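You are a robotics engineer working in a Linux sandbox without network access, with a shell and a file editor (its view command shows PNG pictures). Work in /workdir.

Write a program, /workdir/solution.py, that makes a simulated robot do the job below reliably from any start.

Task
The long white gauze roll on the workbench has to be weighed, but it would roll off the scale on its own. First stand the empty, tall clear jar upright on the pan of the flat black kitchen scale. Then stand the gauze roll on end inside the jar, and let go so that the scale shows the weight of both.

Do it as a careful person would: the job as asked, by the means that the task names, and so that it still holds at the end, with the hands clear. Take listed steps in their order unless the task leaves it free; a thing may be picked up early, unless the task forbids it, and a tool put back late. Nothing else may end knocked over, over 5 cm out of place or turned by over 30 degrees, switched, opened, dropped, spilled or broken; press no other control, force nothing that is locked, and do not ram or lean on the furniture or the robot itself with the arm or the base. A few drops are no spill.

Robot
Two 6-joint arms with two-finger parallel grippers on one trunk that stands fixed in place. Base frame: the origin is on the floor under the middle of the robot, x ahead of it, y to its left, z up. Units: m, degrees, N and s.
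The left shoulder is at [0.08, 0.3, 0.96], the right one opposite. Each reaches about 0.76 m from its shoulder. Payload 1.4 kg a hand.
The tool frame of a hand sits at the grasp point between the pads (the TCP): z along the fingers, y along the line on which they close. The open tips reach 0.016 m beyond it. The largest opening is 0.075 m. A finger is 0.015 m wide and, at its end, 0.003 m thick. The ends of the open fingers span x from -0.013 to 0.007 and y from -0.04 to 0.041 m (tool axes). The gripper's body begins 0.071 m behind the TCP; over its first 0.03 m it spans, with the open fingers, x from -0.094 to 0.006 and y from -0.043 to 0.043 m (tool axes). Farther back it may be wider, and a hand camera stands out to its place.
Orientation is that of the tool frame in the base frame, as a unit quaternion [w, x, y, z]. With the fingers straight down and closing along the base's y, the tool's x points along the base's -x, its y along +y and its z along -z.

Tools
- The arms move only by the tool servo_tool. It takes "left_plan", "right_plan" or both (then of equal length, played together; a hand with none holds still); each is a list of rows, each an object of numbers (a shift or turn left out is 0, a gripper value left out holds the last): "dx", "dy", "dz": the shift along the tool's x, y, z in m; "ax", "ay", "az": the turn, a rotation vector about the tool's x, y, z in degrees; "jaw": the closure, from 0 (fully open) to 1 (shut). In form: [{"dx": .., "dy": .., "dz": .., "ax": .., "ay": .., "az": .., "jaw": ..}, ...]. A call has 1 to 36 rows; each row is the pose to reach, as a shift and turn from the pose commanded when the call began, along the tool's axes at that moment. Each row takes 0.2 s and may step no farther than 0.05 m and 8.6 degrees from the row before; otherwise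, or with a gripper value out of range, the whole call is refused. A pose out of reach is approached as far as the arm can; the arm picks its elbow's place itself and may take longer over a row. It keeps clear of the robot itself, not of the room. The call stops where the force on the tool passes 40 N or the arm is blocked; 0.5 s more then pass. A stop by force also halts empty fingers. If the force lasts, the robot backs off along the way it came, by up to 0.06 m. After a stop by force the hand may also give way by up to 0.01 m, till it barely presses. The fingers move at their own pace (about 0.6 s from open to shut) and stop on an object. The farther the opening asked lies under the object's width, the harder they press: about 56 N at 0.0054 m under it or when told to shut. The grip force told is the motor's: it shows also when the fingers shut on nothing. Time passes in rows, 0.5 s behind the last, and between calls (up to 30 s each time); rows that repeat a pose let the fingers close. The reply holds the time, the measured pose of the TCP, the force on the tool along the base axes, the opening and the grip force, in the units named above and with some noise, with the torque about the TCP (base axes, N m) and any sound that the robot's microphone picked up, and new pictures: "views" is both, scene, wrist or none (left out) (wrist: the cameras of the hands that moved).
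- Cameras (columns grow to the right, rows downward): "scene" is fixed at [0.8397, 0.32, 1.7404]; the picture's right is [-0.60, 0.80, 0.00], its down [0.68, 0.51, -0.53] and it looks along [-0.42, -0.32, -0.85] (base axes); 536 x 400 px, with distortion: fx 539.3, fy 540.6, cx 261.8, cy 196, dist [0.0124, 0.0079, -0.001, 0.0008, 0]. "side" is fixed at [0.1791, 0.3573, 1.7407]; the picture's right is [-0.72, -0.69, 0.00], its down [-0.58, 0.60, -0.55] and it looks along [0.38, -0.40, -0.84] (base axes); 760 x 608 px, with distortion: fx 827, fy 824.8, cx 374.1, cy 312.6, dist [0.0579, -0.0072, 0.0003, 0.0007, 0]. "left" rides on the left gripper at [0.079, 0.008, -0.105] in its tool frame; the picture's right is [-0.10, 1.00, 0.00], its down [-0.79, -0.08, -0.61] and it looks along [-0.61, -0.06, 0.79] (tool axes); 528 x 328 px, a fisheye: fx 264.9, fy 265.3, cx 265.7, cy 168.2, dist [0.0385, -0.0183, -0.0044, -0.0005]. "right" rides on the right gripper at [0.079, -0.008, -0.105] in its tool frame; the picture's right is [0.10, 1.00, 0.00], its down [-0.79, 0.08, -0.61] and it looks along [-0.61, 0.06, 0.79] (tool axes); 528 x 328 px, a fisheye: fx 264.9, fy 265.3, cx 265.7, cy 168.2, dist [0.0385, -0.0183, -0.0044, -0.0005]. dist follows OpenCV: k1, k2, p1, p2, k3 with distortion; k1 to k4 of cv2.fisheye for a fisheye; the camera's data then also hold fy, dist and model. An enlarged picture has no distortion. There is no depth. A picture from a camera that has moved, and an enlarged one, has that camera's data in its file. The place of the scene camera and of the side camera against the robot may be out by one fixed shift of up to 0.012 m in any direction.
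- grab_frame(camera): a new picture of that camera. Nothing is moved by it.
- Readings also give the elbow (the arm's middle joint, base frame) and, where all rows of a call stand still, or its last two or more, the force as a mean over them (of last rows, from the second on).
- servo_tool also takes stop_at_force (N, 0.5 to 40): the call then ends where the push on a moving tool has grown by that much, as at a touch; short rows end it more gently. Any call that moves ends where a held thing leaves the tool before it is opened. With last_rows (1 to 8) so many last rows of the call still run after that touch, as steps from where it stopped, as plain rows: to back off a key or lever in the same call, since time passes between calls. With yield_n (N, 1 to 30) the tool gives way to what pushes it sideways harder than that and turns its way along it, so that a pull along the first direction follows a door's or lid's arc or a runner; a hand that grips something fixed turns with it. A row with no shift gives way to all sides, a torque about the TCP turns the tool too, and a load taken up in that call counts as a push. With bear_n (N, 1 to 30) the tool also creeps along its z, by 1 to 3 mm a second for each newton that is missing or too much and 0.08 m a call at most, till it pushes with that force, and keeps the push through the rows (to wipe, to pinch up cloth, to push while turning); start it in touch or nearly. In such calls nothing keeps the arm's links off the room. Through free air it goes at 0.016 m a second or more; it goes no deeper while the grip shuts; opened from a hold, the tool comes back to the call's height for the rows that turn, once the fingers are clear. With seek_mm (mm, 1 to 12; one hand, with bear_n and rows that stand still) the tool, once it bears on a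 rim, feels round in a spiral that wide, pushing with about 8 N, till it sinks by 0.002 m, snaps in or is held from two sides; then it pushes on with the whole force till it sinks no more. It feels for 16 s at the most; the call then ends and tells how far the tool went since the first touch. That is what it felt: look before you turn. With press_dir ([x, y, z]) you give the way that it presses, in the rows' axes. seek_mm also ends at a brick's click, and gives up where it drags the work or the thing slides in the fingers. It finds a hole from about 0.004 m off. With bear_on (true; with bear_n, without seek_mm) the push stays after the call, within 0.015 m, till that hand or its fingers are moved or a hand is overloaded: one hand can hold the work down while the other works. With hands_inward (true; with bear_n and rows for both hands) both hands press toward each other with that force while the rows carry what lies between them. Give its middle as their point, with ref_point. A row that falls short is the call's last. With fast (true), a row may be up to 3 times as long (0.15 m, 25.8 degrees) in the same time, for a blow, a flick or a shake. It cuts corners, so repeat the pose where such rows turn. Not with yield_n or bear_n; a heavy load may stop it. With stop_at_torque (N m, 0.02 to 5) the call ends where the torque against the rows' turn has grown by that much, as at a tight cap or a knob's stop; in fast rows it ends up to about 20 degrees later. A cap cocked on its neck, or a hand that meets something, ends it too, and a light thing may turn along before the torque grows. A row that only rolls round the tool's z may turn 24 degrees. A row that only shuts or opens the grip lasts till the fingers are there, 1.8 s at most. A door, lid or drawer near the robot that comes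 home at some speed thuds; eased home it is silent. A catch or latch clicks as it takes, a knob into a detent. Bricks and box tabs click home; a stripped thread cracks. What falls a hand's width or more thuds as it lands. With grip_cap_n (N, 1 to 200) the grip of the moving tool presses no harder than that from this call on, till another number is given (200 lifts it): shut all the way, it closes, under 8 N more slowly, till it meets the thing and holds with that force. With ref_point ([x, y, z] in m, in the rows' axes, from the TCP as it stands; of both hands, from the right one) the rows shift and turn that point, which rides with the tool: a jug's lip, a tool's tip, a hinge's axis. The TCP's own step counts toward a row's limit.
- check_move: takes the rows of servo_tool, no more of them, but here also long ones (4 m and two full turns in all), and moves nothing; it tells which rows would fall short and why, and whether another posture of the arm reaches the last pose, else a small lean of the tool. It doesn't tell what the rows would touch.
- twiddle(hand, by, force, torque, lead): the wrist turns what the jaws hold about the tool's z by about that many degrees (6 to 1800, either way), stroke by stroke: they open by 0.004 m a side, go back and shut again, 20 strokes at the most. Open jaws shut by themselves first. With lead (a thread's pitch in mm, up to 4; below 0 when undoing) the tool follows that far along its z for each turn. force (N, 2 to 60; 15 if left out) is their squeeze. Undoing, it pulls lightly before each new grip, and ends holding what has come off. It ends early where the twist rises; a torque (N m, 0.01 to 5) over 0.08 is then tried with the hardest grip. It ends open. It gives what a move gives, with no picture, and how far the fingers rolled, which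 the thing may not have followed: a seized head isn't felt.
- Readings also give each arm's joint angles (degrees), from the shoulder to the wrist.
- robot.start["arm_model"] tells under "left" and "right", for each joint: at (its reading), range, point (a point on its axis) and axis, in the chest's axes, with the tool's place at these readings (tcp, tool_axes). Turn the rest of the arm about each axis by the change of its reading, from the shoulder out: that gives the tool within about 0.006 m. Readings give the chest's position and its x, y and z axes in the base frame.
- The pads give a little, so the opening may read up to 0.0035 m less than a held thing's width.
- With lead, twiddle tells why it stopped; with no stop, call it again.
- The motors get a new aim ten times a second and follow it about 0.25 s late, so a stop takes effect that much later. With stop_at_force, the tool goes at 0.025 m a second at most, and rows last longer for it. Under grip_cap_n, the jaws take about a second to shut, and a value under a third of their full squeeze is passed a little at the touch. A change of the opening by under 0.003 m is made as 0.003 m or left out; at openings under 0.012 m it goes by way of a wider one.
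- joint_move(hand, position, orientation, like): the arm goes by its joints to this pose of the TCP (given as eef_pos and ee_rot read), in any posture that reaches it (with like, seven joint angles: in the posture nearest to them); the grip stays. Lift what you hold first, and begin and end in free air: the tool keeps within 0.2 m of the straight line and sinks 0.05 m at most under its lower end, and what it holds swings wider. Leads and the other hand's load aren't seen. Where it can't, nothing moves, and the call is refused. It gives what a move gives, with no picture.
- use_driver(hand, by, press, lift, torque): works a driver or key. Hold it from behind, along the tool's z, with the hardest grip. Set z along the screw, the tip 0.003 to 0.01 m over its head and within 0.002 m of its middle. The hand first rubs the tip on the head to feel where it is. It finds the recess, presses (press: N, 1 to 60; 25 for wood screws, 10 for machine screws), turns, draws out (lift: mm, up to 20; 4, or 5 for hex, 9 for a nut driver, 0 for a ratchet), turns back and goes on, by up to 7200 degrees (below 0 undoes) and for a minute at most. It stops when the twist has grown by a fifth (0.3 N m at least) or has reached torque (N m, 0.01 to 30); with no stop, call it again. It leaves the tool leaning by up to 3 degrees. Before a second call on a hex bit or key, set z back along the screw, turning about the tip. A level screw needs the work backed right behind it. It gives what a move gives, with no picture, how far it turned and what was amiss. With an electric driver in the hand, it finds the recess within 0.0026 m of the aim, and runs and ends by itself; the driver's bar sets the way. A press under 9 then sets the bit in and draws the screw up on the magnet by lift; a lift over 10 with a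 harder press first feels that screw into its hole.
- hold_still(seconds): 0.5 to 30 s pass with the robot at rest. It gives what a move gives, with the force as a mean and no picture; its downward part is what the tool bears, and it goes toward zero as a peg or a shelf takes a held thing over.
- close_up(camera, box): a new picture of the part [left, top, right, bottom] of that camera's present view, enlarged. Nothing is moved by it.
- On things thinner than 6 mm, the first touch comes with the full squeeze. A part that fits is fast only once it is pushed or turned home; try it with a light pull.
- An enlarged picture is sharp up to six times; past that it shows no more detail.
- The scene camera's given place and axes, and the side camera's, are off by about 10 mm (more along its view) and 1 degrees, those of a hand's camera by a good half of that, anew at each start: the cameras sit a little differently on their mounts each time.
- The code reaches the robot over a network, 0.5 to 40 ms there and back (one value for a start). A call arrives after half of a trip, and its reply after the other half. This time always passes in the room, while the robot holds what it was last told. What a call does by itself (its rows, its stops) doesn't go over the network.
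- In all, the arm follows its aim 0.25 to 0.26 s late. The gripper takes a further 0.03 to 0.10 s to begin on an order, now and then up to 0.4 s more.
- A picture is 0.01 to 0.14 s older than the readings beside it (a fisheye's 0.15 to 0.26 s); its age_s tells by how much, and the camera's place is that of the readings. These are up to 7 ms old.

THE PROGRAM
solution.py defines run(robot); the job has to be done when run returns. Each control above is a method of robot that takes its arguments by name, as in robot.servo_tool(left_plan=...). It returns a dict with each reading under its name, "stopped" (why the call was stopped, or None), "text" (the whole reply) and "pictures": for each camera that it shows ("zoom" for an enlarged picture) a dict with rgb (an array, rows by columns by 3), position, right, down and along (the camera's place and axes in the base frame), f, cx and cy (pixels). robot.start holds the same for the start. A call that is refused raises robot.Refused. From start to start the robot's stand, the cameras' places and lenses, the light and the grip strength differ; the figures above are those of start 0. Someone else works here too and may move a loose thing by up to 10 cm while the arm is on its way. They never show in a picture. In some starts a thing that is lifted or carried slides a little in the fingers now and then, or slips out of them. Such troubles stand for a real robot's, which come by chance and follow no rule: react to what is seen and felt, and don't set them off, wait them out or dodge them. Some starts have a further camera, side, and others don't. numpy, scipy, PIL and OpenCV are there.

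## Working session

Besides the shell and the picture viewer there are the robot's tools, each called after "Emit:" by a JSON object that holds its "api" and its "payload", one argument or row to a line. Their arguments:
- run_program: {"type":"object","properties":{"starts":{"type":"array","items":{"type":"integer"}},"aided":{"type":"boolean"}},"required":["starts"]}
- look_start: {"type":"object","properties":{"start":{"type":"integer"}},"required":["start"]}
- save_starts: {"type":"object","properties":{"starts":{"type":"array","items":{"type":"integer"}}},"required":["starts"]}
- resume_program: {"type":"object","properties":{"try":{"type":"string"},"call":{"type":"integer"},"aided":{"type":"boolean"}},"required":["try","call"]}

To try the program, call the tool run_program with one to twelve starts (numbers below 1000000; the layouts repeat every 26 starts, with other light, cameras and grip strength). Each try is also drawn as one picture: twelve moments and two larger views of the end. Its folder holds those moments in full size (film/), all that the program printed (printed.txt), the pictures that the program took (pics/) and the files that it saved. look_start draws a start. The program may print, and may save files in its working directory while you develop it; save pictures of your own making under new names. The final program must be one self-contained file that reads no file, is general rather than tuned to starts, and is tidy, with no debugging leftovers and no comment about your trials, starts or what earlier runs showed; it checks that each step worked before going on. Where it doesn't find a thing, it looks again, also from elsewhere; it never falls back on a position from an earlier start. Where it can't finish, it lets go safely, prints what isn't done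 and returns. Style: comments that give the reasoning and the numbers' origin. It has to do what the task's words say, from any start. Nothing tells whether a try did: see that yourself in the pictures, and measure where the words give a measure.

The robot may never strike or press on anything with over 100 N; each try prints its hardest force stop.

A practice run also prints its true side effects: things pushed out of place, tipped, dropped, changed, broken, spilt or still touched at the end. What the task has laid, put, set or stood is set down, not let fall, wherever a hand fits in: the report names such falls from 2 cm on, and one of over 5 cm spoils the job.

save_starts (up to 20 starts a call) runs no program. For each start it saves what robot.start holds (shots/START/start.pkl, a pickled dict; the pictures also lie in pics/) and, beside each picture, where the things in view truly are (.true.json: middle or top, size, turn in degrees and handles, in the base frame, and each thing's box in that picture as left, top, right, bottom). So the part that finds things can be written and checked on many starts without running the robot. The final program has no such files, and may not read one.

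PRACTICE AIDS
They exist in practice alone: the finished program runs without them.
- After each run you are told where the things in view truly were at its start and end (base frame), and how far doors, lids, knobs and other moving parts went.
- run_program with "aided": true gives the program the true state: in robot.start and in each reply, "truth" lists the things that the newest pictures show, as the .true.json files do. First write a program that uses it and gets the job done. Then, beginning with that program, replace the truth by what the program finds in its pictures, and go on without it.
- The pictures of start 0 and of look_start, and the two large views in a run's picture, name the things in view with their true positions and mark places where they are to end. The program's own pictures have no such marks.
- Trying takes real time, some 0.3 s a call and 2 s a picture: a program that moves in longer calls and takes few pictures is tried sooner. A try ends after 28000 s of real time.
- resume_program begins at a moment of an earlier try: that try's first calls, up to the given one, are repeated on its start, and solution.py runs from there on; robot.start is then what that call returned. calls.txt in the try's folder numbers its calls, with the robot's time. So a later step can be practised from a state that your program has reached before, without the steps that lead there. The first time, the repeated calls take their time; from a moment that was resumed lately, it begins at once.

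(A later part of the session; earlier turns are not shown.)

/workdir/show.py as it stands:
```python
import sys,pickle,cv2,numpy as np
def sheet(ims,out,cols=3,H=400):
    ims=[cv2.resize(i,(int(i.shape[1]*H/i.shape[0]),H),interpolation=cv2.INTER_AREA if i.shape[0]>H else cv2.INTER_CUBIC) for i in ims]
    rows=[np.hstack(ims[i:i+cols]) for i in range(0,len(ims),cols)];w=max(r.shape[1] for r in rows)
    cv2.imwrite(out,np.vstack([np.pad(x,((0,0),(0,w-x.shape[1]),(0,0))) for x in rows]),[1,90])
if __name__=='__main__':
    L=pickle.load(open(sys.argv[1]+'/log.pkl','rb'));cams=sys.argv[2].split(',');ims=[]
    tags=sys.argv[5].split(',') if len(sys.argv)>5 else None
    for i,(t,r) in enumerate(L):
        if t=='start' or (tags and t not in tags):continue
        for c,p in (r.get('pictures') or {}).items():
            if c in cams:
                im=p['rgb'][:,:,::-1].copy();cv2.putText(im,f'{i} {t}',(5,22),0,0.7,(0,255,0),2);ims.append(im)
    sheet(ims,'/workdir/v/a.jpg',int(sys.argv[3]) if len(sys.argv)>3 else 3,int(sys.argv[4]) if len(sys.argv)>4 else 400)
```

```bash
cd /workdir && cat src/p1_see.py
```

```text
"""Weigh the gauze roll: stand the clear jar on the scale's pan, then stand the roll in the jar.

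The jar is wider than the jaws, so the left hand pinches its rim and carries it low onto the pan. The right hand takes
the roll near one end, turns it upright and lowers it through the jar's mouth, while the left hand's camera watches.

There is no depth and the jar has no colour of its own, so things are found by fitting their known outlines to the
edges in the pictures. Cameras and hands are each off by up to a centimetre and some degrees, so the scale and the two
tubs beside it serve as landmarks that tie them to one frame. After every step, and after every setback, the program
looks again and chooses the next step from what it sees.

Lengths are in metres, in the base frame. Bearings are in radians, tilts and joint angles in degrees.
"""
from collections import Counter, namedtuple
from contextlib import suppress

import cv2
import numpy as np
from scipy.spatial.transform import Rotation, Slerp

UP = np.array([0.0, 0.0, 1.0])

# Measured sizes of the bench and of the things on it. Their places are always taken from the pictures.
BENCH = 0.82
JAR_HEIGHT, JAR_RADIUS, JAR_NECK, JAR_FOOT, JAR_FLOOR = 0.172, 0.052, 0.0435, 0.048, 0.004
# The jar's wall as (radius, depth below the rim): neck, shoulder, body and foot.
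JAR_PROFILE = ((JAR_NECK, 0.0), (JAR_NECK, 0.0205), (JAR_RADIUS, 0.038), (JAR_RADIUS, 0.166), (JAR_FOOT, JAR_HEIGHT))
ROLL_LENGTH, ROLL_RADIUS = 0.235, 0.0128
SCALE_HALF, SCALE_CORNER, SCALE_TOP = (0.085, 0.11), 0.02, BENCH + 0.018
PAN_SHIFT = 0.019  # from the scale's middle to the pan's, away from the display
# The two tubs are the only tall things near the scale: landmarks for the cameras, obstacles for the carried jar. A
# hue holds the weights of log R, G and B that single the tub's colour out.
Tub = namedtuple("Tub", "radius top hue")
TUBS = {"pink tub": Tub(0.0485, BENCH + 0.105, (1.0, -0.5, -0.5)),
        "magenta tub": Tub(0.07, BENCH + 0.155, (0.5, -1.0, 0.5))}

Sighting = namedtuple("Sighting", "score place axis")


def unit(v):
    return v / np.linalg.norm(v, axis=-1, keepdims=True)


def heading(angle):
    """The level unit vector at this bearing."""
    return np.stack([np.cos(angle), np.sin(angle), np.zeros_like(angle)], -1)


def leaning(slopes):
    """The unit vector that leans from the upright by these slopes along x and y."""
    return unit(np.concatenate([slopes, np.ones_like(slopes[..., :1])], -1))


def turn_by(vector):
    return Rotation.from_rotvec(vector).as_matrix()


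def turn_between(a, b):
    """The shortest turn that takes the direction a to b."""
    hinge = np.cross(a, b)
    return turn_by(hinge * np.arctan2(np.linalg.norm(hinge), a @ b) / (np.linalg.norm(hinge) + 1e-12))


def degrees_between(a, b):
    return np.degrees(np.arccos(np.clip(a @ b, -1, 1)))


def apart(a, b):
    """The distance as seen from above."""
    return np.linalg.norm((a - b)[..., :2], axis=-1)


def at_height(place, z):
    return np.array([place[0], place[1], z])


class View:
    """One picture with its camera's pose. It tells the colour and the edge strength at points of the room."""

    DIRECTIONS = 24  # edges are sorted by their direction, in steps of 7.5 degrees

    def __init__(self, picture):
        self.lens = picture
        self.height, self.width = picture["rgb"].shape[:2]
        self.eye = np.array(picture["position"], float)
        self.axes = Rotation.from_matrix([picture["right"], picture["down"], picture["along"]]).as_matrix()
        # In logarithms, light and colour cast drop out of all differences; the 12 tames the grain in the dark.
        self.tones = np.log(cv2.GaussianBlur(picture["rgb"].astype(np.float32), (0, 0), 0.9) + 12)
        self.clear = np.pad(np.ones((self.height - 4, self.width - 4), np.uint8), 2)
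        self.fine_edges, self.edge_maps = None, {}

    def correct(self, turn, offset, pivot):
        """Turn the camera about the pivot and shift it."""
        self.eye = pivot + offset + turn @ (self.eye - pivot)
        self.axes = self.axes @ turn.T

    def pixel(self, points):
        """Columns and rows of these points, by OpenCV's pinhole or fisheye model."""
        lens = self.lens
        x, y, z = np.moveaxis(((points - self.eye) @ self.axes.T).astype(np.float32), -1, 0)
        z = np.maximum(z, 1e-3)
        k = [float(c) for c in lens.get("dist", ())]
        if lens.get("model") == "fisheye":
            r = np.hypot(x, y) + 1e-9
            t = np.arctan2(r, z)
            s = t * t
            gain = t * (1 + s * (k[0] + s * (k[1] + s * (k[2] + s * k[3])))) / r
            x, y = x * gain, y * gain
        else:
            x, y = x / z, y / z
            if k:
                s = np.minimum(x * x + y * y, 1.0)
                gain = 1 + s * (k[0] + s * (k[1] + s * k[4]))
                x, y = (x * gain + 2 * k[2] * x * y + k[3] * (s + 2 * x * x),
                        y * gain + 2 * k[3] * x * y + k[2] * (s + 2 * y * y))
        return x * lens["f"] + lens["cx"], y * lens.get("fy", lens["f"]) + lens["cy"]

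    def hide(self, points):
        """Leave out the part of the picture that the hull of these points covers."""
        hull = cv2.convexHull(np.clip(np.column_stack(self.pixel(points)), -2e4, 2e4).astype(np.int32))
        cv2.drawContours(self.clear, [hull], 0, 0, cv2.FILLED)

    def shows(self, u, v):
        return self.clear[np.clip(v, 0, self.height - 1).astype(int), np.clip(u, 0, self.width - 1).astype(int)] > 0

    def pixels_for(self, length, place):
        return length * self.lens["f"] / np.linalg.norm(place - self.eye)

    def blur_for(self, length, place):
        """The power of two, in pixels, that is nearest to this length at that place."""
        return int(2 ** np.clip(np.round(np.log2(self.pixels_for(length, place))), 0, 4))

    def tone(self, points):
        """The colour (log RGB) at these points, and whether each is in view."""
        u, v = self.pixel(points)
        seen = self.shows(u, v)
        return self.tones[((v + 0.5) * seen).astype(int), ((u + 0.5) * seen).astype(int)], seen

    def edge_map(self, blur):
        """Edge strength per direction, blurred by so many pixels; and the factor by which the map is shrunk."""
        if self.fine_edges is None:
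            gx, gy = cv2.Scharr(self.tones, -1, 1, 0) / 32, cv2.Scharr(self.tones, -1, 0, 1) / 32
            xx, yy, xy = (cv2.GaussianBlur(a.sum(2), (0, 0), 0.6) for a in (gx * gx, gy * gy, gx * gy))
            # Most of a picture is plain, so a low percentile of the gradients measures its grain. Scaled by it, a
            # faint edge of clear plastic counts nearly as much as a stark one.
            grain = 6 * float(np.percentile(xx + yy, 30)) + 2e-5
            strength = np.hypot(xx - yy, 2 * xy) / (xx + yy + grain)
            twice = np.arctan2(2 * xy, xx - yy)
            self.fine_edges = [(255 * strength * np.exp(4 * (np.cos(twice - 2 * np.pi * k / self.DIRECTIONS) - 1))
                                ).round().astype(np.uint8) for k in range(self.DIRECTIONS)]
        if blur not in self.edge_maps:
            shrink = max(1, blur // 2)
            layers = []
            for layer in self.fine_edges:
                small = cv2.resize(np.float32(layer), None, fx=1 / shrink, fy=1 / shrink, interpolation=cv2.INTER_AREA)
                # Less a wider blur, a lone line stands out and a patch of texture scores nothing.
                lines = (cv2.GaussianBlur(small, (0, 0), blur / shrink)
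                         - cv2.GaussianBlur(small, (0, 0), (2 * blur + 3) / shrink))
                layers.append(np.pad(16 * lines, (0, 2)).astype(np.int16))
            self.edge_maps[blur] = np.stack(layers), shrink
        return self.edge_maps[blur]

    def edge(self, points, tangents, blur):
        """The strength of an edge through each point along its tangent, and whether the point is in view."""
        layers, shrink = self.edge_map(blur)
        u, v = self.pixel(points)
        u2, v2 = self.pixel(points + 0.002 * tangents)
        seen = self.shows(u, v)
        k = np.rint((np.arctan2(v2 - v, u2 - u) / np.pi + 0.5) * self.DIRECTIONS).astype(int) % self.DIRECTIONS
        u, v = (np.maximum((c + 0.5) / shrink - 0.5, 0) * seen for c in (u, v))
        j, i = u.astype(int), v.astype(int)
        a, b = u % 1, v % 1
        rows, columns = layers.shape[1:]
        n, e = (k * rows + i) * columns + j, layers.ravel()
        upper, lower = (e[m] * (1 - a) + e[m + 1] * a for m in (n, n + columns))
        return (upper * (1 - b) + lower * b) / (16 * 255), seen


def share(values, seen):
    """The mean over what is in view, marked down so that a glimpse cannot outscore a full view."""
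    return (values * seen).sum(-1) / (0.5 * seen.sum(-1) + 0.5 * seen.shape[-1])


def mean_seen(values, seen):
    return (values * seen).sum(-1) / np.maximum(seen.sum(-1), 1)


def all_round(edges, seen, size):
    """Score an outline in stretches of this size. Roots make faint edges all round beat a single strong one."""
    edges, seen = (a.reshape(len(a), -1, size) for a in (edges, seen))
    return share(np.sqrt(np.maximum(mean_seen(edges, seen), 0) + 0.005), seen.mean(-1)) ** 2


def ramp(values, low, high):
    """0 at low, 1 at high, linear between."""
    return np.clip((values - low) / (high - low), 0, 1)


def grid(*spans):
    """All combinations, one a row. A span is (first, last, step) or a fixed number."""
    ticks = [np.arange(span[0], span[1] + 1e-9, span[2]) if np.ndim(span) else [span] for span in spans]
    return np.stack(np.meshgrid(*ticks, indexing="ij"), -1).reshape(-1, len(spans))


def square(middle, reach, step):
    return [(c - reach, c + reach, step) for c in middle[:2]]


def scatter(widths, count):
    return np.random.default_rng(0).standard_normal((count, len(widths))) * widths


def climb(score, start, widths, rounds=5, tries=128):
    """Maximise the score near the start: draw guesses, refit their spread to the best eighth, and repeat."""
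    rng = np.random.default_rng(0)
    mean = best = start
    spread = np.diag(np.square(widths))
    for _ in range(rounds):
        guesses = mean + rng.standard_normal((tries, len(mean))) @ np.linalg.cholesky(spread).T
        guesses[0] = best
        scores = score(guesses)
        elite = guesses[np.argsort(-scores)[:tries // 8]]
        best, mean = elite[0], elite.mean(0)
        spread = 0.7 * np.cov(elite.T, bias=True) + 0.3 * spread
    return scores.max(), best


def search(score, guesses, widths, blurs, count=5):
    """The best (score, parameters), coarse to fine.

    A wide blur lets sparse guesses feel an edge from afar. The best few that lie well apart are then refined under
    ever finer blurs, since only sharp edges tell the thing from the clutter.
    """
    scores = np.concatenate([score(guesses[i:i + 3000], blurs[0]) for i in range(0, len(guesses), 3000)])
    widths, fits = np.array(widths), []
    for _ in range(count):
        x = guesses[scores.argmax()]
        scores[(np.abs(guesses - x) <= 3 * widths).all(1)] = -np.inf
        for stage, blur in enumerate(blurs):
            value, x = climb(lambda xs: score(xs, blur), x, widths / 2 ** stage)
        fits.append((value, x))
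    value, x = max(fits, key=lambda fit: fit[0])
    return climb(lambda xs: score(xs, blurs[-1]), x, widths / 2 ** len(blurs), rounds=8)


def jar_outline(top, axis, eye):
    """What the eye sees of jars with these rims and axes.

    Returns points on the outline (48 on the rim, 12 on the foot's near side, 24 on each flank), their tangents,
    whether each lies on the outline from this eye, and points inside the body.
    """
    above = ((eye - top) * axis).sum(-1, keepdims=True)
    level = eye - top - above * axis
    away = np.linalg.norm(level, axis=-1, keepdims=True)
    frame = np.stack([level / away, np.cross(axis, level / away), axis], 1)
    wall = [(r0 + (r1 - r0) * t, -d0 - (d1 - d0) * t, (r0 - r1) / (d1 - d0))
            for (r0, d0), (r1, d1), count in zip(JAR_PROFILE, JAR_PROFILE[1:], (6, 6, 12))
            for t in (np.arange(count) + 0.5) / count]
    radius, height, slope = np.array(wall).T
    # The flank is where the line of sight grazes the wall.
    grazing = (radius + slope * (above - height)) / away
    flank = np.arccos(np.clip(grazing, -1, 1))
    one = np.ones_like(away)
    rings = np.r_[np.linspace(0, 2 * np.pi, 48, endpoint=False), np.linspace(-1.2, 1.2, 12)] * one
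    angle = np.hstack([rings, flank, -flank])
    r = np.r_[[JAR_NECK] * 48, [JAR_FOOT] * 12, radius, radius]
    h = np.r_[[0] * 48, [-JAR_HEIGHT] * 12, height, height]
    k = np.r_[[0] * 60, slope, slope]
    ring = np.arange(len(r)) < 60
    c, s = np.cos(angle), np.sin(angle)
    points = np.stack([r * c, r * s, h * one], -1)
    tangents = np.stack([np.where(ring, -s, k * c), np.where(ring, c, k * s), ~ring * one], -1)
    drawn = np.hstack([np.isfinite(rings), np.abs(grazing) < 1, np.abs(grazing) < 1])
    body = grid(0.0, (-0.04, 0.04, 0.02), (-0.16, -0.04, 0.03))
    return top[:, None] + points @ frame, tangents @ frame, drawn, top[:, None] + body @ frame


def jar_score(view, top, axis, blur):
    """How well each jar fits: edges all round, and a body that greys and evens out what lies behind it."""
    points, tangents, drawn, body = jar_outline(top, axis, view.eye)
    edges, seen = view.edge(points, tangents, blur)
    outline = all_round(edges, seen & drawn, 12)
    tone, seen = view.tone(body)
    red, green, blue = np.moveaxis(tone, -1, 0)
    count = np.maximum(seen.sum(1), 1)
    level = np.clip((green * seen).sum(1) / count, 4.25, 4.85)[:, None]
    # Seen through two walls, things are of middling brightness (4.25 to 4.85 is 58 to 116 of 255) and a little warm.
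    muted = (ramp(np.abs(green - level), 0.6, 0.3) * ramp(np.abs(red - green - 0.25), 0.55, 0.28)
             * ramp(np.abs(blue - green + 0.05), 0.44, 0.22))
    return outline * (muted * seen).sum(1) / count


def find_jar(views, around, reach, likelihood, lean=0.0, favour=0.0):
    """The jar's rim and axis that fit all views best, within reach of around.

    The likelihood weighs poses by whether a jar can stand so. lean is the largest slope tried, and favour a bonus for
    poses at around, to settle near ties.
    """
    def fits(poses, blur):
        return [jar_score(view, poses[:, :3], leaning(poses[:, 3:]), view.blur_for(blur, around)) for view in views]

    def score(poses, blur):
        bonus = 1 + favour * ramp(apart(poses[:, :3], around), 0.05, 0.02)
        return sum(fits(poses, blur)) * bonus * likelihood(poses[:, :3], leaning(poses[:, 3:]))

    # The jar stands on the bench or on the scale. The grid's step is under twice the first blur, so none is missed.
    guesses = grid(*square(around, reach, 0.005), (BENCH + JAR_HEIGHT, SCALE_TOP + JAR_HEIGHT, SCALE_TOP - BENCH),
                   (-lean, lean, 0.12), (-lean, lean, 0.12))
    blurs = (0.003, 0.0015, 0.0007) if len(views) == 1 else (0.003, 0.0015)
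    _, x = search(score, guesses, [0.004, 0.004, 0.004, 0.03, 0.03], blurs, count=8)
    return Sighting(np.max(fits(x[None], blurs[-1])), x[:3], leaning(x[3:]))


def scale_face():
    """Points and tangents on the scale's edge and on its display's, in the scale's own axes.

    The display measures 61 by 24 mm, and its middle lies 86.5 mm from the scale's.
    """
    (a, b), r = SCALE_HALF, SCALE_CORNER
    spots = np.linspace(-1, 1, 8)
    lines = [(side * a, t * (b - r), 0, 1) for side in (1, -1) for t in spots]
    lines += [(t * (a - r), side * b, 1, 0) for side in (1, -1) for t in spots]
    lines += [(side * (a - r + r * np.cos(t)), end * (b - r + r * np.sin(t)), side * np.sin(t), -end * np.cos(t))
              for side in (1, -1) for end in (1, -1) for t in (0.55, 1.0)]
    lines += [(x, -0.0865 + side * 0.012, 1, 0) for side in (1, -1) for x in (-0.02, 0.0, 0.02)]
    lines += [(side * 0.0305, -0.0865, 0, 1) for side in (1, -1)]
    return np.hsplit(np.array(lines), 2)


SCALE_EDGES, SCALE_TANGENTS = scale_face()
# Spots on the plain face, and on the display and the maker's name.
SCALE_DARK = np.array([(x, y) for x in (-0.065, -0.025, 0.025, 0.065) for y in (-0.055, 0.01, 0.07)])
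SCALE_LIGHT = np.array([(-0.025, -0.0865), (0.025, -0.0865), (-0.018, -0.081), (0.018, -0.092),
                        (-0.01, 0.091), (0.01, 0.091)])


def scale_frame(axis):
    """The scale's own axes: across it, and along it away from the display."""
    return np.stack([np.cross(axis, UP), axis], -2)


def scale_score(view, middle, axis, blur):
    """How well each scale fits: its outline, a grey face, and light marks that tell its two ends apart."""
    frame, middle = scale_frame(axis), middle[:, None]
    outline = all_round(*view.edge(middle + SCALE_EDGES @ frame, SCALE_TANGENTS @ frame, blur), 8)
    dark, dark_seen = view.tone(middle + SCALE_DARK @ frame)
    light, light_seen = view.tone(middle + SCALE_LIGHT @ frame)
    level = np.median(dark[..., 1], axis=1)[:, None]
    grey = mean_seen(ramp(np.ptp(dark, axis=-1), 0.4, 0.2), dark_seen)
    marks = share(ramp(light[..., 1] - level, 0, 0.6), light_seen)
    return outline * (0.75 + 0.5 * marks) * ramp(grey, 0.0, 0.8)


def find_scale(view, around, reach, give=1e-5):
    """The scale's top and direction. give frees its height, so that its size in the picture sets its distance."""
    guesses = grid(*square(around, reach, 0.012), SCALE_TOP, (0, 6.2, 0.105))
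    blurs = [view.blur_for(length, around) for length in (0.007, 0.003, 0.0015)]
    value, x = search(lambda xs, blur: scale_score(view, xs[:, :3], heading(xs[:, 3]), blur),
                      guesses, [0.008, 0.008, give, 0.06], blurs, count=8)
    return Sighting(value, x[:3], heading(x[3]))


RING = heading(np.linspace(0, 2 * np.pi, 32, endpoint=False))


def find_tub(view, around, reach, tub):
    """The middle of a tub's top: a ring of its radius and hue, at its height."""
    def score(tops, blur):
        edges = share(*view.edge(tops[:, None] + tub.radius * RING, np.cross(UP, RING), blur))
        tone, seen = view.tone(tops[:, None] + (tub.radius - 0.004) * RING)
        return edges * (ramp(tone @ tub.hue, 0.2, 0.5) * seen).sum(1) / np.maximum(seen.sum(1), 8)

    blurs = [view.blur_for(length, around) for length in (0.004, 0.0015)]
    value, x = search(score, grid(*square(around, reach, 0.005), tub.top), [0.004, 0.004, 1e-5], blurs, count=3)
    return Sighting(value, x, UP)


def roll_score(view, middle, axis, blur, lying):
    """How well each roll fits: two flanks, two ends and a white body.

    A stretch of flank counts only together with the one opposite, so that the single edges of paper and bench score
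    nothing.
    """
    middle, axis = middle[:, None], axis[:, None]
    across = unit(np.cross(axis, view.eye - middle))
    front = np.cross(across, axis)
    line = middle + np.linspace(-0.48, 0.48, 20)[:, None] * ROLL_LENGTH * axis
    one = np.ones((20, 1))
    points, tangents = [line + ROLL_RADIUS * across, line - ROLL_RADIUS * across], [axis * one] * 2
    normals = [across * one, -across * one]
    arc = np.linspace(-0.8, 0.8, 5)[:, None]
    for outward in (axis, -axis):
        end = middle + ROLL_LENGTH / 2 * outward
        bulge = -front * np.sign(((view.eye - end) * outward).sum(-1, keepdims=True))
        points.append(end + ROLL_RADIUS * (np.sin(arc) * across + np.cos(arc) * bulge))
        tangents.append(np.cos(arc) * across - np.sin(arc) * bulge)
        normals.append(1.5 * outward * np.ones_like(arc))
    points, tangents, normals = (np.concatenate(part, 1) for part in (points, tangents, normals))
    edges, seen = view.edge(points, tangents, blur)
    tone, tone_seen = view.tone(line)
    if lying:
        # On the bench the roll is bluer or paler than what lies beside it. An end counts only if the roll keeps its
        # tint right up to it; pale wood beyond the true end would otherwise lengthen the fit.
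        depth = max(0.004, 1.5 * blur / view.pixels_for(1.0, middle[0, 0]))
        inside, outside = view.tone(points - depth * normals)[0], view.tone(points + depth * normals)[0]
        edges *= 0.4 + 0.6 * np.maximum(ramp(inside[..., 2] - outside[..., 2], 0, 0.25),
                                        ramp(np.ptp(outside, axis=-1) - np.ptp(inside, axis=-1), 0.1, 0.3))
        brink, deeper = (view.tone(points[:, 40:] - d * normals[:, 40:])[0] for d in (depth / 2, depth + 0.01))
        edges[:, 40:] *= ramp((brink - deeper) @ (1.0, 0.0, -1.0), 0.14, 0.05)
    edges, seen = (a.reshape(len(a), 10, 5) for a in (edges, seen))
    parts, seen = np.maximum(mean_seen(edges, seen), 0) + 0.005, seen.mean(-1)
    outline = share(np.hstack([np.sqrt(parts[:, :4] * parts[:, 4:8]), parts[:, 8:]]),
                    np.hstack([np.minimum(seen[:, :4], seen[:, 4:8]), seen[:, 8:]]))
    return outline * mean_seen(ramp(np.ptp(tone, axis=-1), 0.55, 0.3) * ramp(tone[..., 2], 3.6, 4.1), tone_seen) ** 2


def find_lying_roll(view, around, reach, give=1e-5):
    """The roll's middle and axis on the bench. give frees its height and slope for a camera that is off."""
    def axis(poses):
        return unit(heading(poses[..., 3]) + poses[..., 4:] * UP)

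    def score(poses, blur):
        unlikely = ((poses[:, 2] - BENCH - ROLL_RADIUS) / 0.03) ** 2 + (poses[:, 4] / 0.15) ** 2
        return roll_score(view, poses[:, :3], axis(poses), view.blur_for(blur, around), lying=True) - 0.02 * unlikely

    guesses = grid(*square(around, reach, 0.01), BENCH + ROLL_RADIUS, (0, 3.13, 0.07), 0.0)
    value, x = search(score, guesses, [0.008, 0.008, give, 0.04, 5 * give], (0.004, 0.002, 0.001), count=6)
    return Sighting(value, x[:3], axis(x))


def refit_roll(views, pivot, behind, axis, sideways, widths, lying):
    """Fit the roll near where it is expected: along axis through pivot, with the length behind to its rear end.

    The widths are the expected errors: shifts along sideways, across it and along the axis, then two slopes.
    """
    sideways = unit(sideways - (sideways @ axis) * axis)
    frame = np.array([sideways, np.cross(axis, sideways), axis])

    def pose(changes):
        direction = leaning(changes[..., 3:]) @ frame
        return pivot + changes[..., :3] @ frame + (ROLL_LENGTH / 2 - behind) * direction, direction

    def fits(changes, blur=0.0012):
        return [roll_score(view, *pose(changes), view.blur_for(blur, pivot), lying) for view in views]

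    def score(changes, blur):
        return sum(fits(changes, blur)) - 0.003 * ((changes / widths) ** 2).sum(1)

    steps, blurs = np.minimum(np.array(widths) / 3, 0.03), (0.004, 0.002, 0.0012)
    value, x = search(score, scatter(widths, 20000), steps, blurs)
    if len(views) > 1:
        # The best view pins all but the depth along its line of sight: search that again, for the other views' sake.
        sight = frame @ unit(pivot + x[:3] @ frame - views[np.argmax(fits(x[None]))].eye)
        deeper, along, swung = scatter([0.02, 0.015, 0.3], 8000).T[..., None]
        direction = leaning(x[3:]) + swung * unit(sight - (sight @ leaning(x[3:])) * leaning(x[3:]))
        guesses = np.hstack([x[:3] + deeper * sight + along * leaning(x[3:]), direction[:, :2] / direction[:, 2:]])
        value, x = max((value, x), search(score, guesses, steps / 2, blurs[1:]), key=lambda fit: fit[0])
    return Sighting(np.max(fits(x[None])), *pose(x))


def finger_outline(opening):
    """Points and tangents, in tool axes, on the finger edges that the hand's camera sees (measured shape)."""
    outer = [(0.006, y, z) for y, z in ((0.0023, 0.015), (0.0045, 0.0), (0.0073, -0.015), (0.0137, -0.03),
                                        (0.018, -0.04), (0.0219, -0.05))]
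    inner = [(-0.0075, 0, 0.014), (-0.0237, 0, -0.008), (-0.0347, 0, -0.028)]
    tip = [(0.006, 0, 0.015), (0.006, 0.003, 0.015)]
    points, tangents = [], []
    for side in (1, -1):
        for line, count in ((outer, 5), (inner, 10), (tip, 2)):
            corners = (np.array(line) + [0, opening / 2, 0]) * [1, side, 1]
            for a, b in zip(corners, corners[1:]):
                points += [a + (b - a) * t for t in (np.arange(count) + 0.5) / count]
                tangents += [unit(b - a)] * count
    return np.array(points), np.array(tangents)


def gripper_hulls(opening):
    """Hulls round the two fingers and the gripper's body, in tool axes, some 2 mm larger than they are."""
    fingers = [(x, y, z) for z, back, out in ((0.017, -0.009, 0.004), (-0.01, -0.027, 0.008), (-0.03, -0.038, 0.016),
                                              (-0.065, -0.055, 0.03))
               for x, y in ((0.008, -0.001), (0.008, out), (back, -0.001))]
    body = grid((-0.08, 0.008, 0.088), (-0.07, 0.07, 0.035), -0.061)
    return [(np.array(fingers) + [0, opening / 2, 0]) * [1, side, 1] for side in (1, -1)] + [body]
```

```bash
cd /workdir && cat src/dev.py src/inject_drop.py; cat fits.py | head -60; ls runs | tail -12; cat runs/021_start31/printed.txt | cut -c1-200 | tail -70
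```

```text
# ---------------- development wrapper ----------------
import builtins, pickle, time, traceback
_out = open('out.txt', 'w')
_D = {'log': [], 'truth': {}, 'robot': None, 'n': 0, 'clock': 0, 'tag': ''}
def _fmt(a):
    if isinstance(a, (np.ndarray, list, tuple)): return '[' + ' '.join(_fmt(x) for x in a) + ']'
    if isinstance(a, (float, np.floating)): return '%.0f' % a if abs(a) >= 20 else '%.1f' % a if abs(a) >= 1 else '%.2f' % a
    return str(a)
def note(*a): builtins.print('%3d %5.1f' % (len(_D['log']), _D['clock']), *map(_fmt, a), file=_out, flush=True)
def print(*a): note('>>', *a); builtins.print(*a)
def peek(tag):
    if not _D['truth'] or not PEEK: return
    _D['robot'].close_up(camera='scene', box=[0, 0, 536, 400]) if False else _D['robot'].grab_frame(camera='scene')
    T = _D['truth']; o = []
    for k in ('clear jar', 'gauze roll'):
        if k in T: o += [k[-4:], np.array(T[k]['centre']) * 1000, 't', T[k]['tilt'], 'foot', T[k]['foot_top_z'][0] * 1000]
    note('  ##', tag, *o, _D.pop('tr', ''))
def show(view, s, kind):
    im = view.lens['rgb'][:, :, ::-1].copy()
    if kind == 'jar': P = jar_outline(s.place[None], s.axis[None], view.eye)[0][0]
    else:
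        P = s.place + np.linspace(-.5, .5, 20)[:, None] * ROLL_LENGTH * s.axis
        a = unit(np.cross(s.axis, view.eye - s.place)) * ROLL_RADIUS; P = np.vstack([P + a, P - a])
    for u, v in zip(*view.pixel(P)):
        if abs(u) < 3000 and abs(v) < 3000: cv2.circle(im, (int(u * 16), int(v * 16)), 24, (0, 255, 0), -1, cv2.LINE_AA, 4)
    _D['n'] += 1; cv2.putText(im, '#%d c%d %.2f' % (_D['n'], len(_D['log']), s.score), (5, 28), 0, 1.0, (0, 255, 0), 2)
    cv2.imwrite('fit%02d.jpg' % _D['n'], im)
    _D.setdefault('fits', []).append((len(_D['log']), view.lens, view.eye, view.axes, tuple(s), kind, np.packbits(view.clear)))
class _Proxy:
    def __init__(s, robot):
        s._r = robot; s.Refused = robot.Refused; s.start = dict(robot.start)
        if NO_SIDE: s.start['pictures'] = {k: v for k, v in s.start['pictures'].items() if k != 'side'}
        s._keep('start', {}, robot.start)
    def _keep(s, name, kw, r):
        for t in r.get('truth') or []: _D['truth'][t['name']] = t
        _D['clock'] = r.get('clock', _D['clock']); _D['log'].append((name, kw, dict(r)))
        extra = [l for l in r.get('text', '').split('\n') if 'reach' in l or 'sound' in l or 'heard' in l]
        if r.get('stopped') or extra: note('  !', name, r.get('stopped'), extra)
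    def __getattr__(s, name):
        def call(**kw):
            r = getattr(s._r, name)(**kw); s._keep(name, kw, r); return r
        return call
def _wrap(owner, name, after):
    f = owner[name] if isinstance(owner, dict) else getattr(owner, name)
    def g(*a, **k):
        r = f(*a, **k); after(r, *a, **k); return r
    owner.__setitem__(name, g) if isinstance(owner, dict) else setattr(owner, name, g)
_G = globals(); _mm = lambda v: np.asarray(v) * 1000
_wrap(_G, 'search', lambda r, *a, **k: _D.__setitem__('s', r))
_wrap(Camera, 'register', lambda r, s, *a: note('register', s.name, _D['s'][0], np.degrees(_D['s'][1][:3]), _mm(_D['s'][1][3:])))
_wrap(Arm, 'find_mount', lambda r, s: note('mount', s.name, _D['s'][0], _mm(_D['s'][1])))
_wrap(_G, 'find_scale', lambda r, *a, **k: note('scale scene', r.score, _mm(r.place), r.axis))
def _jar(r, views, around, reach, *a, **k):
    note('jar', '|' if reach < 0.03 else 'rough', r.score, _mm(r.place), np.degrees(r.axis[:2]),
         [jar_score(v, r.place[None], r.axis[None], v.blur_for(0.0015, r.place))[0] for v in views])
    if reach < 0.03:
        for v in views: show(v, r, 'jar')
_wrap(_G, 'find_jar', _jar)
def _lying(r, view, around, reach, **k):
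    note('roll whole' if k else 'roll', r.score, _mm(r.place), r.axis)
    if k: show(view, r, 'lying')
_wrap(_G, 'find_lying_roll', _lying)
def _refit(r, views, pivot, behind, axis, sideways, widths, lying):
    note('roll near' if lying else 'upright roll', r.score, _mm(r.place), r.axis, _mm(r.place - pivot - (ROLL_LENGTH / 2 - behind) * axis))
    for v in views: show(v, r, 'lying')
    if not lying: peek('hover')
_wrap(_G, 'refit_roll', _refit)
_wrap(Arm, 'settle', lambda r, s, pose, **k: (note('settle', s.name, _mm(s.pose()[0] - pose[0]), _mm(r), _mm(s.opening())), s.held and peek('settled')))
_wrap(Arm, 'grip', lambda r, s, jaw: jaw == 1 and (note('pinch' if s.name == 'left' else 'roll grip', r * 1000), peek('pinched' if s.name == 'left' else 'gripped')))
_wrap(Arm, 'touch_down', lambda r, s: (note('touch', s.name, _mm(s.pose()[0]), s.reading[s.name + '_contact_force']), s.held and peek('rdown' if s.held == 'roll' else 'lowered')))
_wrap(Job, 'jar_on_pan', lambda r, s: note('jar off pan', _mm(scale_frame(s.scale.axis) @ (s.jar.place - s.pan())), r))
_run = run
def run(robot):
    _D['robot'] = _Proxy(robot); t0 = time.process_time()
    T = _D['truth']
    for k in ('clear jar', 'gauze roll', 'kitchen scale pan', 'pink tub', 'magenta tub'):
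        if k in T: note('  ##', k, np.array(T[k].get('centre') or T[k]['top']) * 1000, T[k]['yaw'])
    try: _run(_D['robot'])
    except Exception: note(traceback.format_exc()); raise
    finally:
        peek('end'); note('cpu', time.process_time() - t0)
        for _, _, r in _D['log']:
            for p in (r.get('pictures') or {}).values():
                if p['rgb'].ndim == 3: p['rgb'] = cv2.imencode('.jpg', p['rgb'], [1, 97, cv2.IMWRITE_JPEG_SAMPLING_FACTOR, cv2.IMWRITE_JPEG_SAMPLING_FACTOR_444])[1]
        pickle.dump((_D['log'], _D.get('fits')), open('log.pkl', 'wb'))


# dev only: emulate the roll leaving the fingers
import os
_CASES = [('stand', 1.0), ('up', 0.6), ('hover', 1.0), ('stand', 0.8)]
for _i in range(1000):
    try: os.mkdir('/tmp/inject/%d' % _i); break
    except FileExistsError: pass
_CASE = list(_CASES[_i % len(_CASES)])
_send = Arm.send
def _send2(s, rows, **o):
    if s.held == 'roll' and _CASE and len(rows) > 2 and not o:
        turn = np.linalg.norm([rows[-1].get(k, 0) for k in ('ax', 'ay', 'az')]); z = s.pose()[0][2]
        kind = 'stand' if turn > 60 else 'lift' if z < 0.9 else 'up' if z < 1.15 else 'hover'
        if kind == _CASE[0]:
            note('>> INJECT', *_CASE); _send(s, rows[:max(1, round(_CASE[1] * len(rows)))]); _CASE.clear()
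            s.robot.servo_tool(right_plan=[{'jaw': 0.55}] * 4)
            return _send(s, [{'jaw': 1.0}] * 3)
    return _send(s, rows, **o)
Arm.send = _send2
_lfr = Job.look_for_roll
def _lfr2(s):
    peek('before roll'); note('  ## roll yaw', _D['truth']['gauze roll']['yaw']); return _lfr(s)
Job.look_for_roll = _lfr2
import sys,glob,cv2
from show import sheet
fs=sorted(glob.glob(sys.argv[1]+'/fit*.jpg'))
if len(sys.argv)>4: fs=[fs[int(i)-1] for i in sys.argv[4].split(',')]
sheet([cv2.imread(f) for f in fs],'/workdir/v/a.jpg',int(sys.argv[2]),int(sys.argv[3]))
019_start505
019_start606
020_start30
020_start31
020_start32
020_start33
020_start35
020_start36
021_start31
021_start33
021_start36
021_start37
Setback: the roll slipped out of the fingers.
Setback: the fingers missed the roll.
Setback: the right hand did not get where it was sent.
Setback: the jar is not to be seen.
Setback: the jar is not to be seen.
Setback: the jar is not to be seen.
Setback: the jar is not to be seen.
Not done: the jar was not seen standing on the pan, so the roll is not weighed.
```

```bash
cd /workdir && ls runs/021_start31 runs/021_start31/film; grep -n "INJECT" -A40 runs/021_start31/out.txt | cut -c1-170 | head -60
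```

```text
runs/021_start31:
calls.txt
film
film.png
fit01.jpg
fit02.jpg
fit03.jpg
fit04.jpg
fit05.jpg
fit06.jpg
fit07.jpg
fit08.jpg
fit09.jpg
fit10.jpg
fit11.jpg
fit12.jpg
fit13.jpg
fit14.jpg
fit15.jpg
fit16.jpg
fit17.jpg
fit18.jpg
fit19.jpg
fit20.jpg
fit21.jpg
fit22.jpg
fit23.jpg
fit24.jpg
fit25.jpg
fit26.jpg
fit27.jpg
fit28.jpg
fit29.jpg
fit30.jpg
fit31.jpg
fit32.jpg
fit33.jpg
fit34.jpg
fit35.jpg
fit36.jpg
fit37.jpg
fit38.jpg
fit39.jpg
fit40.jpg
fit41.jpg
fit42.jpg
fit43.jpg
fit44.jpg
fit45.jpg
fit46.jpg
fit47.jpg
fit48.jpg
fit49.jpg
fit50.jpg
fit51.jpg
fit52.jpg
fit53.jpg
fit54.jpg
log.pkl
out.txt
pics
printed.txt
solution.py

runs/021_start31/film:
00_0s.png
01_22s.png
02_37s.png
03_62s.png
04_86s.png
05_103s.png
06_128s.png
07_147s.png
08_181s.png
09_214s.png
10_225s.png
11_236s.png
50: 75  85.8 >> INJECT hover 1.0
51- 77  88.4   ! servo_tool None [heard: thud]
52- 82  96.7 >> Setback: the roll slipped out of the fingers.
53- 84  98.0 scale scene 0.31 [595 -10.3 838] [-0.66 -0.75 0.00]
54- 85  98.0 register left 0.32 [0.14 0.05 0.25] [-1.5 -2.6 1.5]
55- 85  98.0 jar rough 0.14 [594 -19.5 1015] [-0.94 2.5] [0.10 0.14]
56- 87  98.0 jar | 0.18 [592 -24 1014] [-1.6 -0.65] [0.08 0.18]
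57- 87  98.0 jar off pan [-9.4 -4.8] True
58- 89  98.0 upright roll 0.23 [497 -24 963] [0.21 0.10 0.97] [-95 -0.03 3.6]
59- 90  98.0   ## hover  jar [582 -21 924] t 0 foot 838 roll [485 -15.0 874] t 15 foot 836 
60- 92  98.0 upright roll 0.24 [485 -29 920] [0.08 -0.01 1.00] [-41 49 -26]
61- 93  98.0   ## hover  jar [582 -21 924] t 0 foot 838 roll [485 -15.0 874] t 15 foot 836 
62- 97 109.8 settle right [0.64 -0.22 1.1] [50 36 -7.2] 75
63- 99 112.3 settle right [0.84 -0.32 3.8] [-5.4 0.35 -91] 75
64-100 114.2 roll grip 0.00
65-101 114.2   ## gripped  jar [581 -18.0 924] t 0 foot 838 roll [487 -7.0 872] t 81 foot 836 
66-105 121.3 >> Setback: the fingers missed the roll.
67-107 122.6 scale scene 0.30 [595 -10.1 838] [-0.67 -0.74 0.00]
68-108 122.6 register left 0.31 [-0.01 0.17 0.10] [1.6 1.4 -0.13]
69-108 122.6 jar rough 0.16 [589 -20 1013] [-3.0 0.81] [0.08 0.16]
70-110 122.6 jar | 0.16 [590 -20 1013] [-1.4 -0.35] [0.08 0.16]
71-110 122.6 jar off pan [-5.6 -6.4] True
72-112 122.6 upright roll 0.16 [524 2.6 966] [0.39 0.22 0.90] [-65 23 7.9]
73-113 122.6   ## hover  jar [581 -18.0 924] t 0 foot 838 roll [487 -6.0 872] t 83 foot 836 
74-115 122.6 upright roll 0.24 [495 -14.5 925] [0.04 -0.03 1.00] [0.26 12.8 -21]
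75-116 122.6   ## hover  jar [581 -18.0 924] t 0 foot 838 roll [487 -6.0 872] t 83 foot 836 
76-119 134.4 settle right [-1.1 0.31 -3.4] [48 37 -9.7] 75
77-127 145.7 >> Setback: the right hand did not get where it was sent.
78-129 147.0 scale scene 0.31 [595 -9.7 838] [-0.67 -0.74 0.00]
79-130 147.0 register left 0.30 [-0.07 -0.34 -0.43] [-0.18 -0.29 -1.3]
80-130 147.0 jar rough 0.08 [586 -33 1010] [-2.5 -0.36] [0.02 0.08]
81-132 147.0 jar | 0.09 [567 -58 1012] [15.7 -0.87] [0.01 0.09]
82-134 152.4 scale scene 0.31 [595 -10.2 838] [-0.66 -0.75 0.00]
83-135 152.4 register left 0.33 [-0.64 -0.02 -0.20] [-0.20 -1.2 0.03]
84-135 152.4 jar rough 0.09 [508 -111 1000] [2.6 -4.7] [0.04 0.09]
85-137 152.4 jar | 0.07 [524 -116 989] [7.8 -5.3] [0.03 0.07]
86-139 158.6 scale scene 0.32 [594 -9.6 838] [-0.66 -0.75 0.00]
87-140 158.6 register left 0.32 [0.96 -0.16 0.25] [-2.9 7.4 -0.31]
88-140 158.6 jar rough 0.08 [581 -37 1001] [3.1 4.4] [0.03 0.08]
89-142 158.6 jar | 0.09 [566 -59 1011] [15.7 -0.85] [0.01 0.09]
90-144 163.8 scale scene 0.31 [595 -10.0 838] [-0.67 -0.75 0.00]
```

```bash
cd /workdir && cut -c1-170 runs/021_start37/out.txt | head -70
```

```text
  1   0.0   ## clear jar [530 229 906] -140
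  1   0.0   ## gauze roll [508 -164 833] -72
  1   0.0   ## kitchen scale pan [560 53 838] 140
  1   0.0   ## pink tub [464 144 872] -140
  2   0.0 scale scene 0.56 [584 50 845] [-0.63 -0.77 0.00]
  4   3.2 mount left 0.39 [-4.7 -0.12 -1.2 1.5]
  6   5.2 mount right 0.38 [1.7 2.3 0.98 -7.9]
  8   7.7 scale scene 0.55 [581 53 838] [-0.63 -0.78 0.00]
  9   7.7 register left 0.29 [-0.62 -1.0 2.8] [-5.2 -11.1 5.0]
  9   7.7 jar rough 0.17 [535 218 994] [-0.32 1.5] [0.11 0.17]
 11   7.7 jar | 0.20 [536 218 994] [-1.3 0.85] [0.12 0.20]
 11   7.7 jar off pan [138 -118] False
 13  12.4 scale scene 0.55 [580 53 838] [-0.63 -0.77 0.00]
 14  12.4 register left 0.29 [-0.03 0.39 0.37] [3.4 -2.3 -0.66]
 14  12.4 jar rough 0.11 [534 216 995] [-0.51 1.3] [0.10]
 15  12.4 jar | 0.14 [535 216 994] [-0.10 0.05] [0.13]
 17  17.3 settle left [0.00 0.60 -2.0] [-0.40 6.1 6.5] 45
 19  19.3 settle left [0.27 0.11 -0.23] [0.63 -1.3 -8.0] 45
 20  21.2 pinch 4.6
 21  21.2   ## pinched  jar [534 229 906] t 0 foot 820 roll [508 -164 833] t 9 foot 818 
 24  24.0 settle left [1.5 -0.19 1.8] [3.5 1.4 18.2] 4.6
 25  24.0   ## settled  jar [535 230 941] t 1 foot 854 roll [508 -164 833] t 9 foot 818 
 29  27.9   ! servo_tool None [heard: click]
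 33  31.5 settle left [0.93 0.89 -2.0] [-0.13 -2.4 13.8] 3.2
 34  31.5   ## settled  jar [590 132 940] t 2 foot 852 roll [508 -164 833] t 9 foot 818 
 39  36.1 settle left [-0.99 0.98 0.80] [0.00 0.00 0.00] 1.8
 40  36.1   ## settled  jar [562 58 940] t 2 foot 851 roll [508 -164 833] t 9 foot 818 
 42  39.6 touch left [566 84 1020] [4.5 -2.2 3.7]
 43  39.6   ## lowered  jar [565 56 926] t 3 foot 837 roll [508 -164 833] t 9 foot 818 
 47  45.7 scale scene 0.49 [581 54 838] [-0.64 -0.77 0.00]
 48  45.7 register left 0.30 [0.50 -0.05 -0.47] [-2.7 -0.33 2.0]
 48  45.7 jar rough 0.17 [541 73 1004] [-2.3 5.1] [0.08 0.17]
 50  45.7 jar | 0.11 [539 76 1011] [-11.9 12.2] [0.05 0.11]
 50  45.7 jar off pan [46 -10.3] False
 52  51.7 scale scene 0.49 [581 54 838] [-0.64 -0.77 0.00]
 53  51.7 register left 0.25 [-0.28 0.57 -0.07] [6.6 -0.32 -1.7]
 53  51.7 jar rough 0.07 [556 54 998] [-10.2 7.7] [0.06]
 54  51.7 jar | 0.10 [580 37 1012] [0.95 -0.97] [0.10]
 56  57.8 >> Setback: the jar is no longer where it was.
 58  59.3 scale scene 0.49 [581 53 838] [-0.64 -0.76 0.00]
 59  59.3 register left 0.30 [0.06 -0.29 -0.03] [-2.9 -0.47 1.6]
 59  59.3 jar rough 0.19 [536 78 1017] [-3.1 5.8] [0.04 0.19]
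 61  59.3 jar | 0.12 [544 71 1006] [-2.9 3.0] [0.05 0.12]
 61  59.3 jar off pan [39 -10.0] False
 63  64.8 scale scene 0.50 [581 54 838] [-0.64 -0.77 0.00]
 64  64.8 register left 0.26 [-0.22 0.36 -0.48] [4.0 2.2 -2.1]
 64  64.8 jar rough 0.09 [577 42 1018] [-1.7 1.6] [0.07]
 65  64.8 jar | 0.10 [582 38 1013] [-0.16 1.2] [0.08]
 67  70.8 >> Setback: the jar is no longer where it was.
 69  72.3 scale scene 0.48 [581 54 838] [-0.64 -0.77 0.00]
 70  72.3 register left 0.29 [0.24 -0.55 0.54] [-5.3 -2.8 1.7]
 70  72.3 jar rough 0.19 [535 77 1016] [-4.2 4.7] [0.04 0.19]
 72  72.3 jar | 0.12 [545 70 1008] [-1.4 5.5] [0.05 0.12]
 72  72.3 jar off pan [37 -9.6] False
 74  77.7 scale scene 0.49 [581 53 838] [-0.64 -0.76 0.00]
 75  77.7 register left 0.26 [0.03 0.72 0.21] [5.7 0.87 -1.1]
 75  77.7 jar rough 0.08 [578 41 1021] [0.30 0.88] [0.07]
 76  77.7 jar | 0.12 [579 39 1014] [0.63 -0.40] [0.06]
 78  81.8 scale scene 0.49 [581 54 838] [-0.64 -0.77 0.00]
 79  81.8 register left 0.21 [0.24 0.07 0.33] [1.8 -1.6 -1.2]
 79  81.8 jar rough 0.09 [584 36 1012] [3.6 -0.60] [0.08]
 80  81.8 jar | 0.12 [584 36 1012] [2.6 -1.0] [0.10]
 82  86.6 settle left [0.48 -0.46 -3.2] [1.4 8.5 0.18] 45
 84  88.7 settle left [0.39 0.82 -0.15] [0.51 0.08 -4.2] 45
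 85  90.6 pinch 4.6
 86  90.6   ## pinched  jar [578 50 925] t 1 foot 838 roll [508 -164 833] t 9 foot 818 
 90  93.8 settle left [2.0 -0.28 -0.00] [4.0 -3.0 26] 4.6
 91  93.8   ## settled  jar [580 51 937] t 1 foot 849 roll [508 -164 833] t 9 foot 818 
103 102.6 settle left [-1.6 1.2 -1.1] [0.00 0.00 0.00] 4.6
104 102.6   ## settled  jar [552 62 936] t 1 foot 848 roll [508 -164 833] t 9 foot 818 
```

```bash
cd /workdir && cut -c1-170 runs/021_start37/out.txt | sed -n 70,90p; python3 fits.py runs/021_start37 4 380 4,5,6,7,8,9,12,13
```

```text
104 102.6   ## settled  jar [552 62 936] t 1 foot 848 roll [508 -164 833] t 9 foot 818 
106 106.0 touch left [566 84 1010] [4.7 -1.4 3.2]
107 106.0   ## lowered  jar [557 59 926] t 3 foot 837 roll [508 -164 833] t 9 foot 818 
111 111.0 scale scene 0.50 [581 53 838] [-0.64 -0.76 0.00]
112 111.0 register left 0.29 [-0.49 -0.87 -0.99] [-7.4 4.2 1.3]
112 111.0 jar rough 0.15 [571 39 1008] [0.89 -3.7] [0.08 0.15]
114 111.0 jar | 0.15 [568 45 1013] [-1.1 -0.74] [0.10 0.15]
114 111.0 jar off pan [3.4 -4.7] True
115 111.0   ## before roll  jar [562 58 924] t 0 foot 838 roll [508 -164 833] t 9 foot 818 
115 111.0   ## roll yaw -72
115 111.0 roll 0.42 [516 -181 833] [-0.30 0.95 0.00]
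118 120.4 roll whole 0.29 [505 -180 831] [-0.29 0.96 -0.00]
121 126.5 roll near 0.15 [508 -180 828] [-0.29 0.96 0.02] [3.1 -0.00 -4.5]
124 132.2 touch right [532 -250 835] [3.0 0.20 4.1]
126 135.6 touch right [528 -250 834] [2.0 0.10 4.7]
127 137.3 roll grip 25
128 137.3   ## gripped  jar [562 58 924] t 0 foot 838 roll [506 -164 833] t 9 foot 818 
130 140.0 settle right [0.62 0.51 1.8] [-2.7 0.69 19.0] 25
131 140.0   ## settled  jar [562 58 924] t 0 foot 838 roll [508 -161 882] t 40 foot 863 
131 140.0 >> INJECT stand 1.0
138 154.1 >> Setback: the roll slipped out of the fingers.
```

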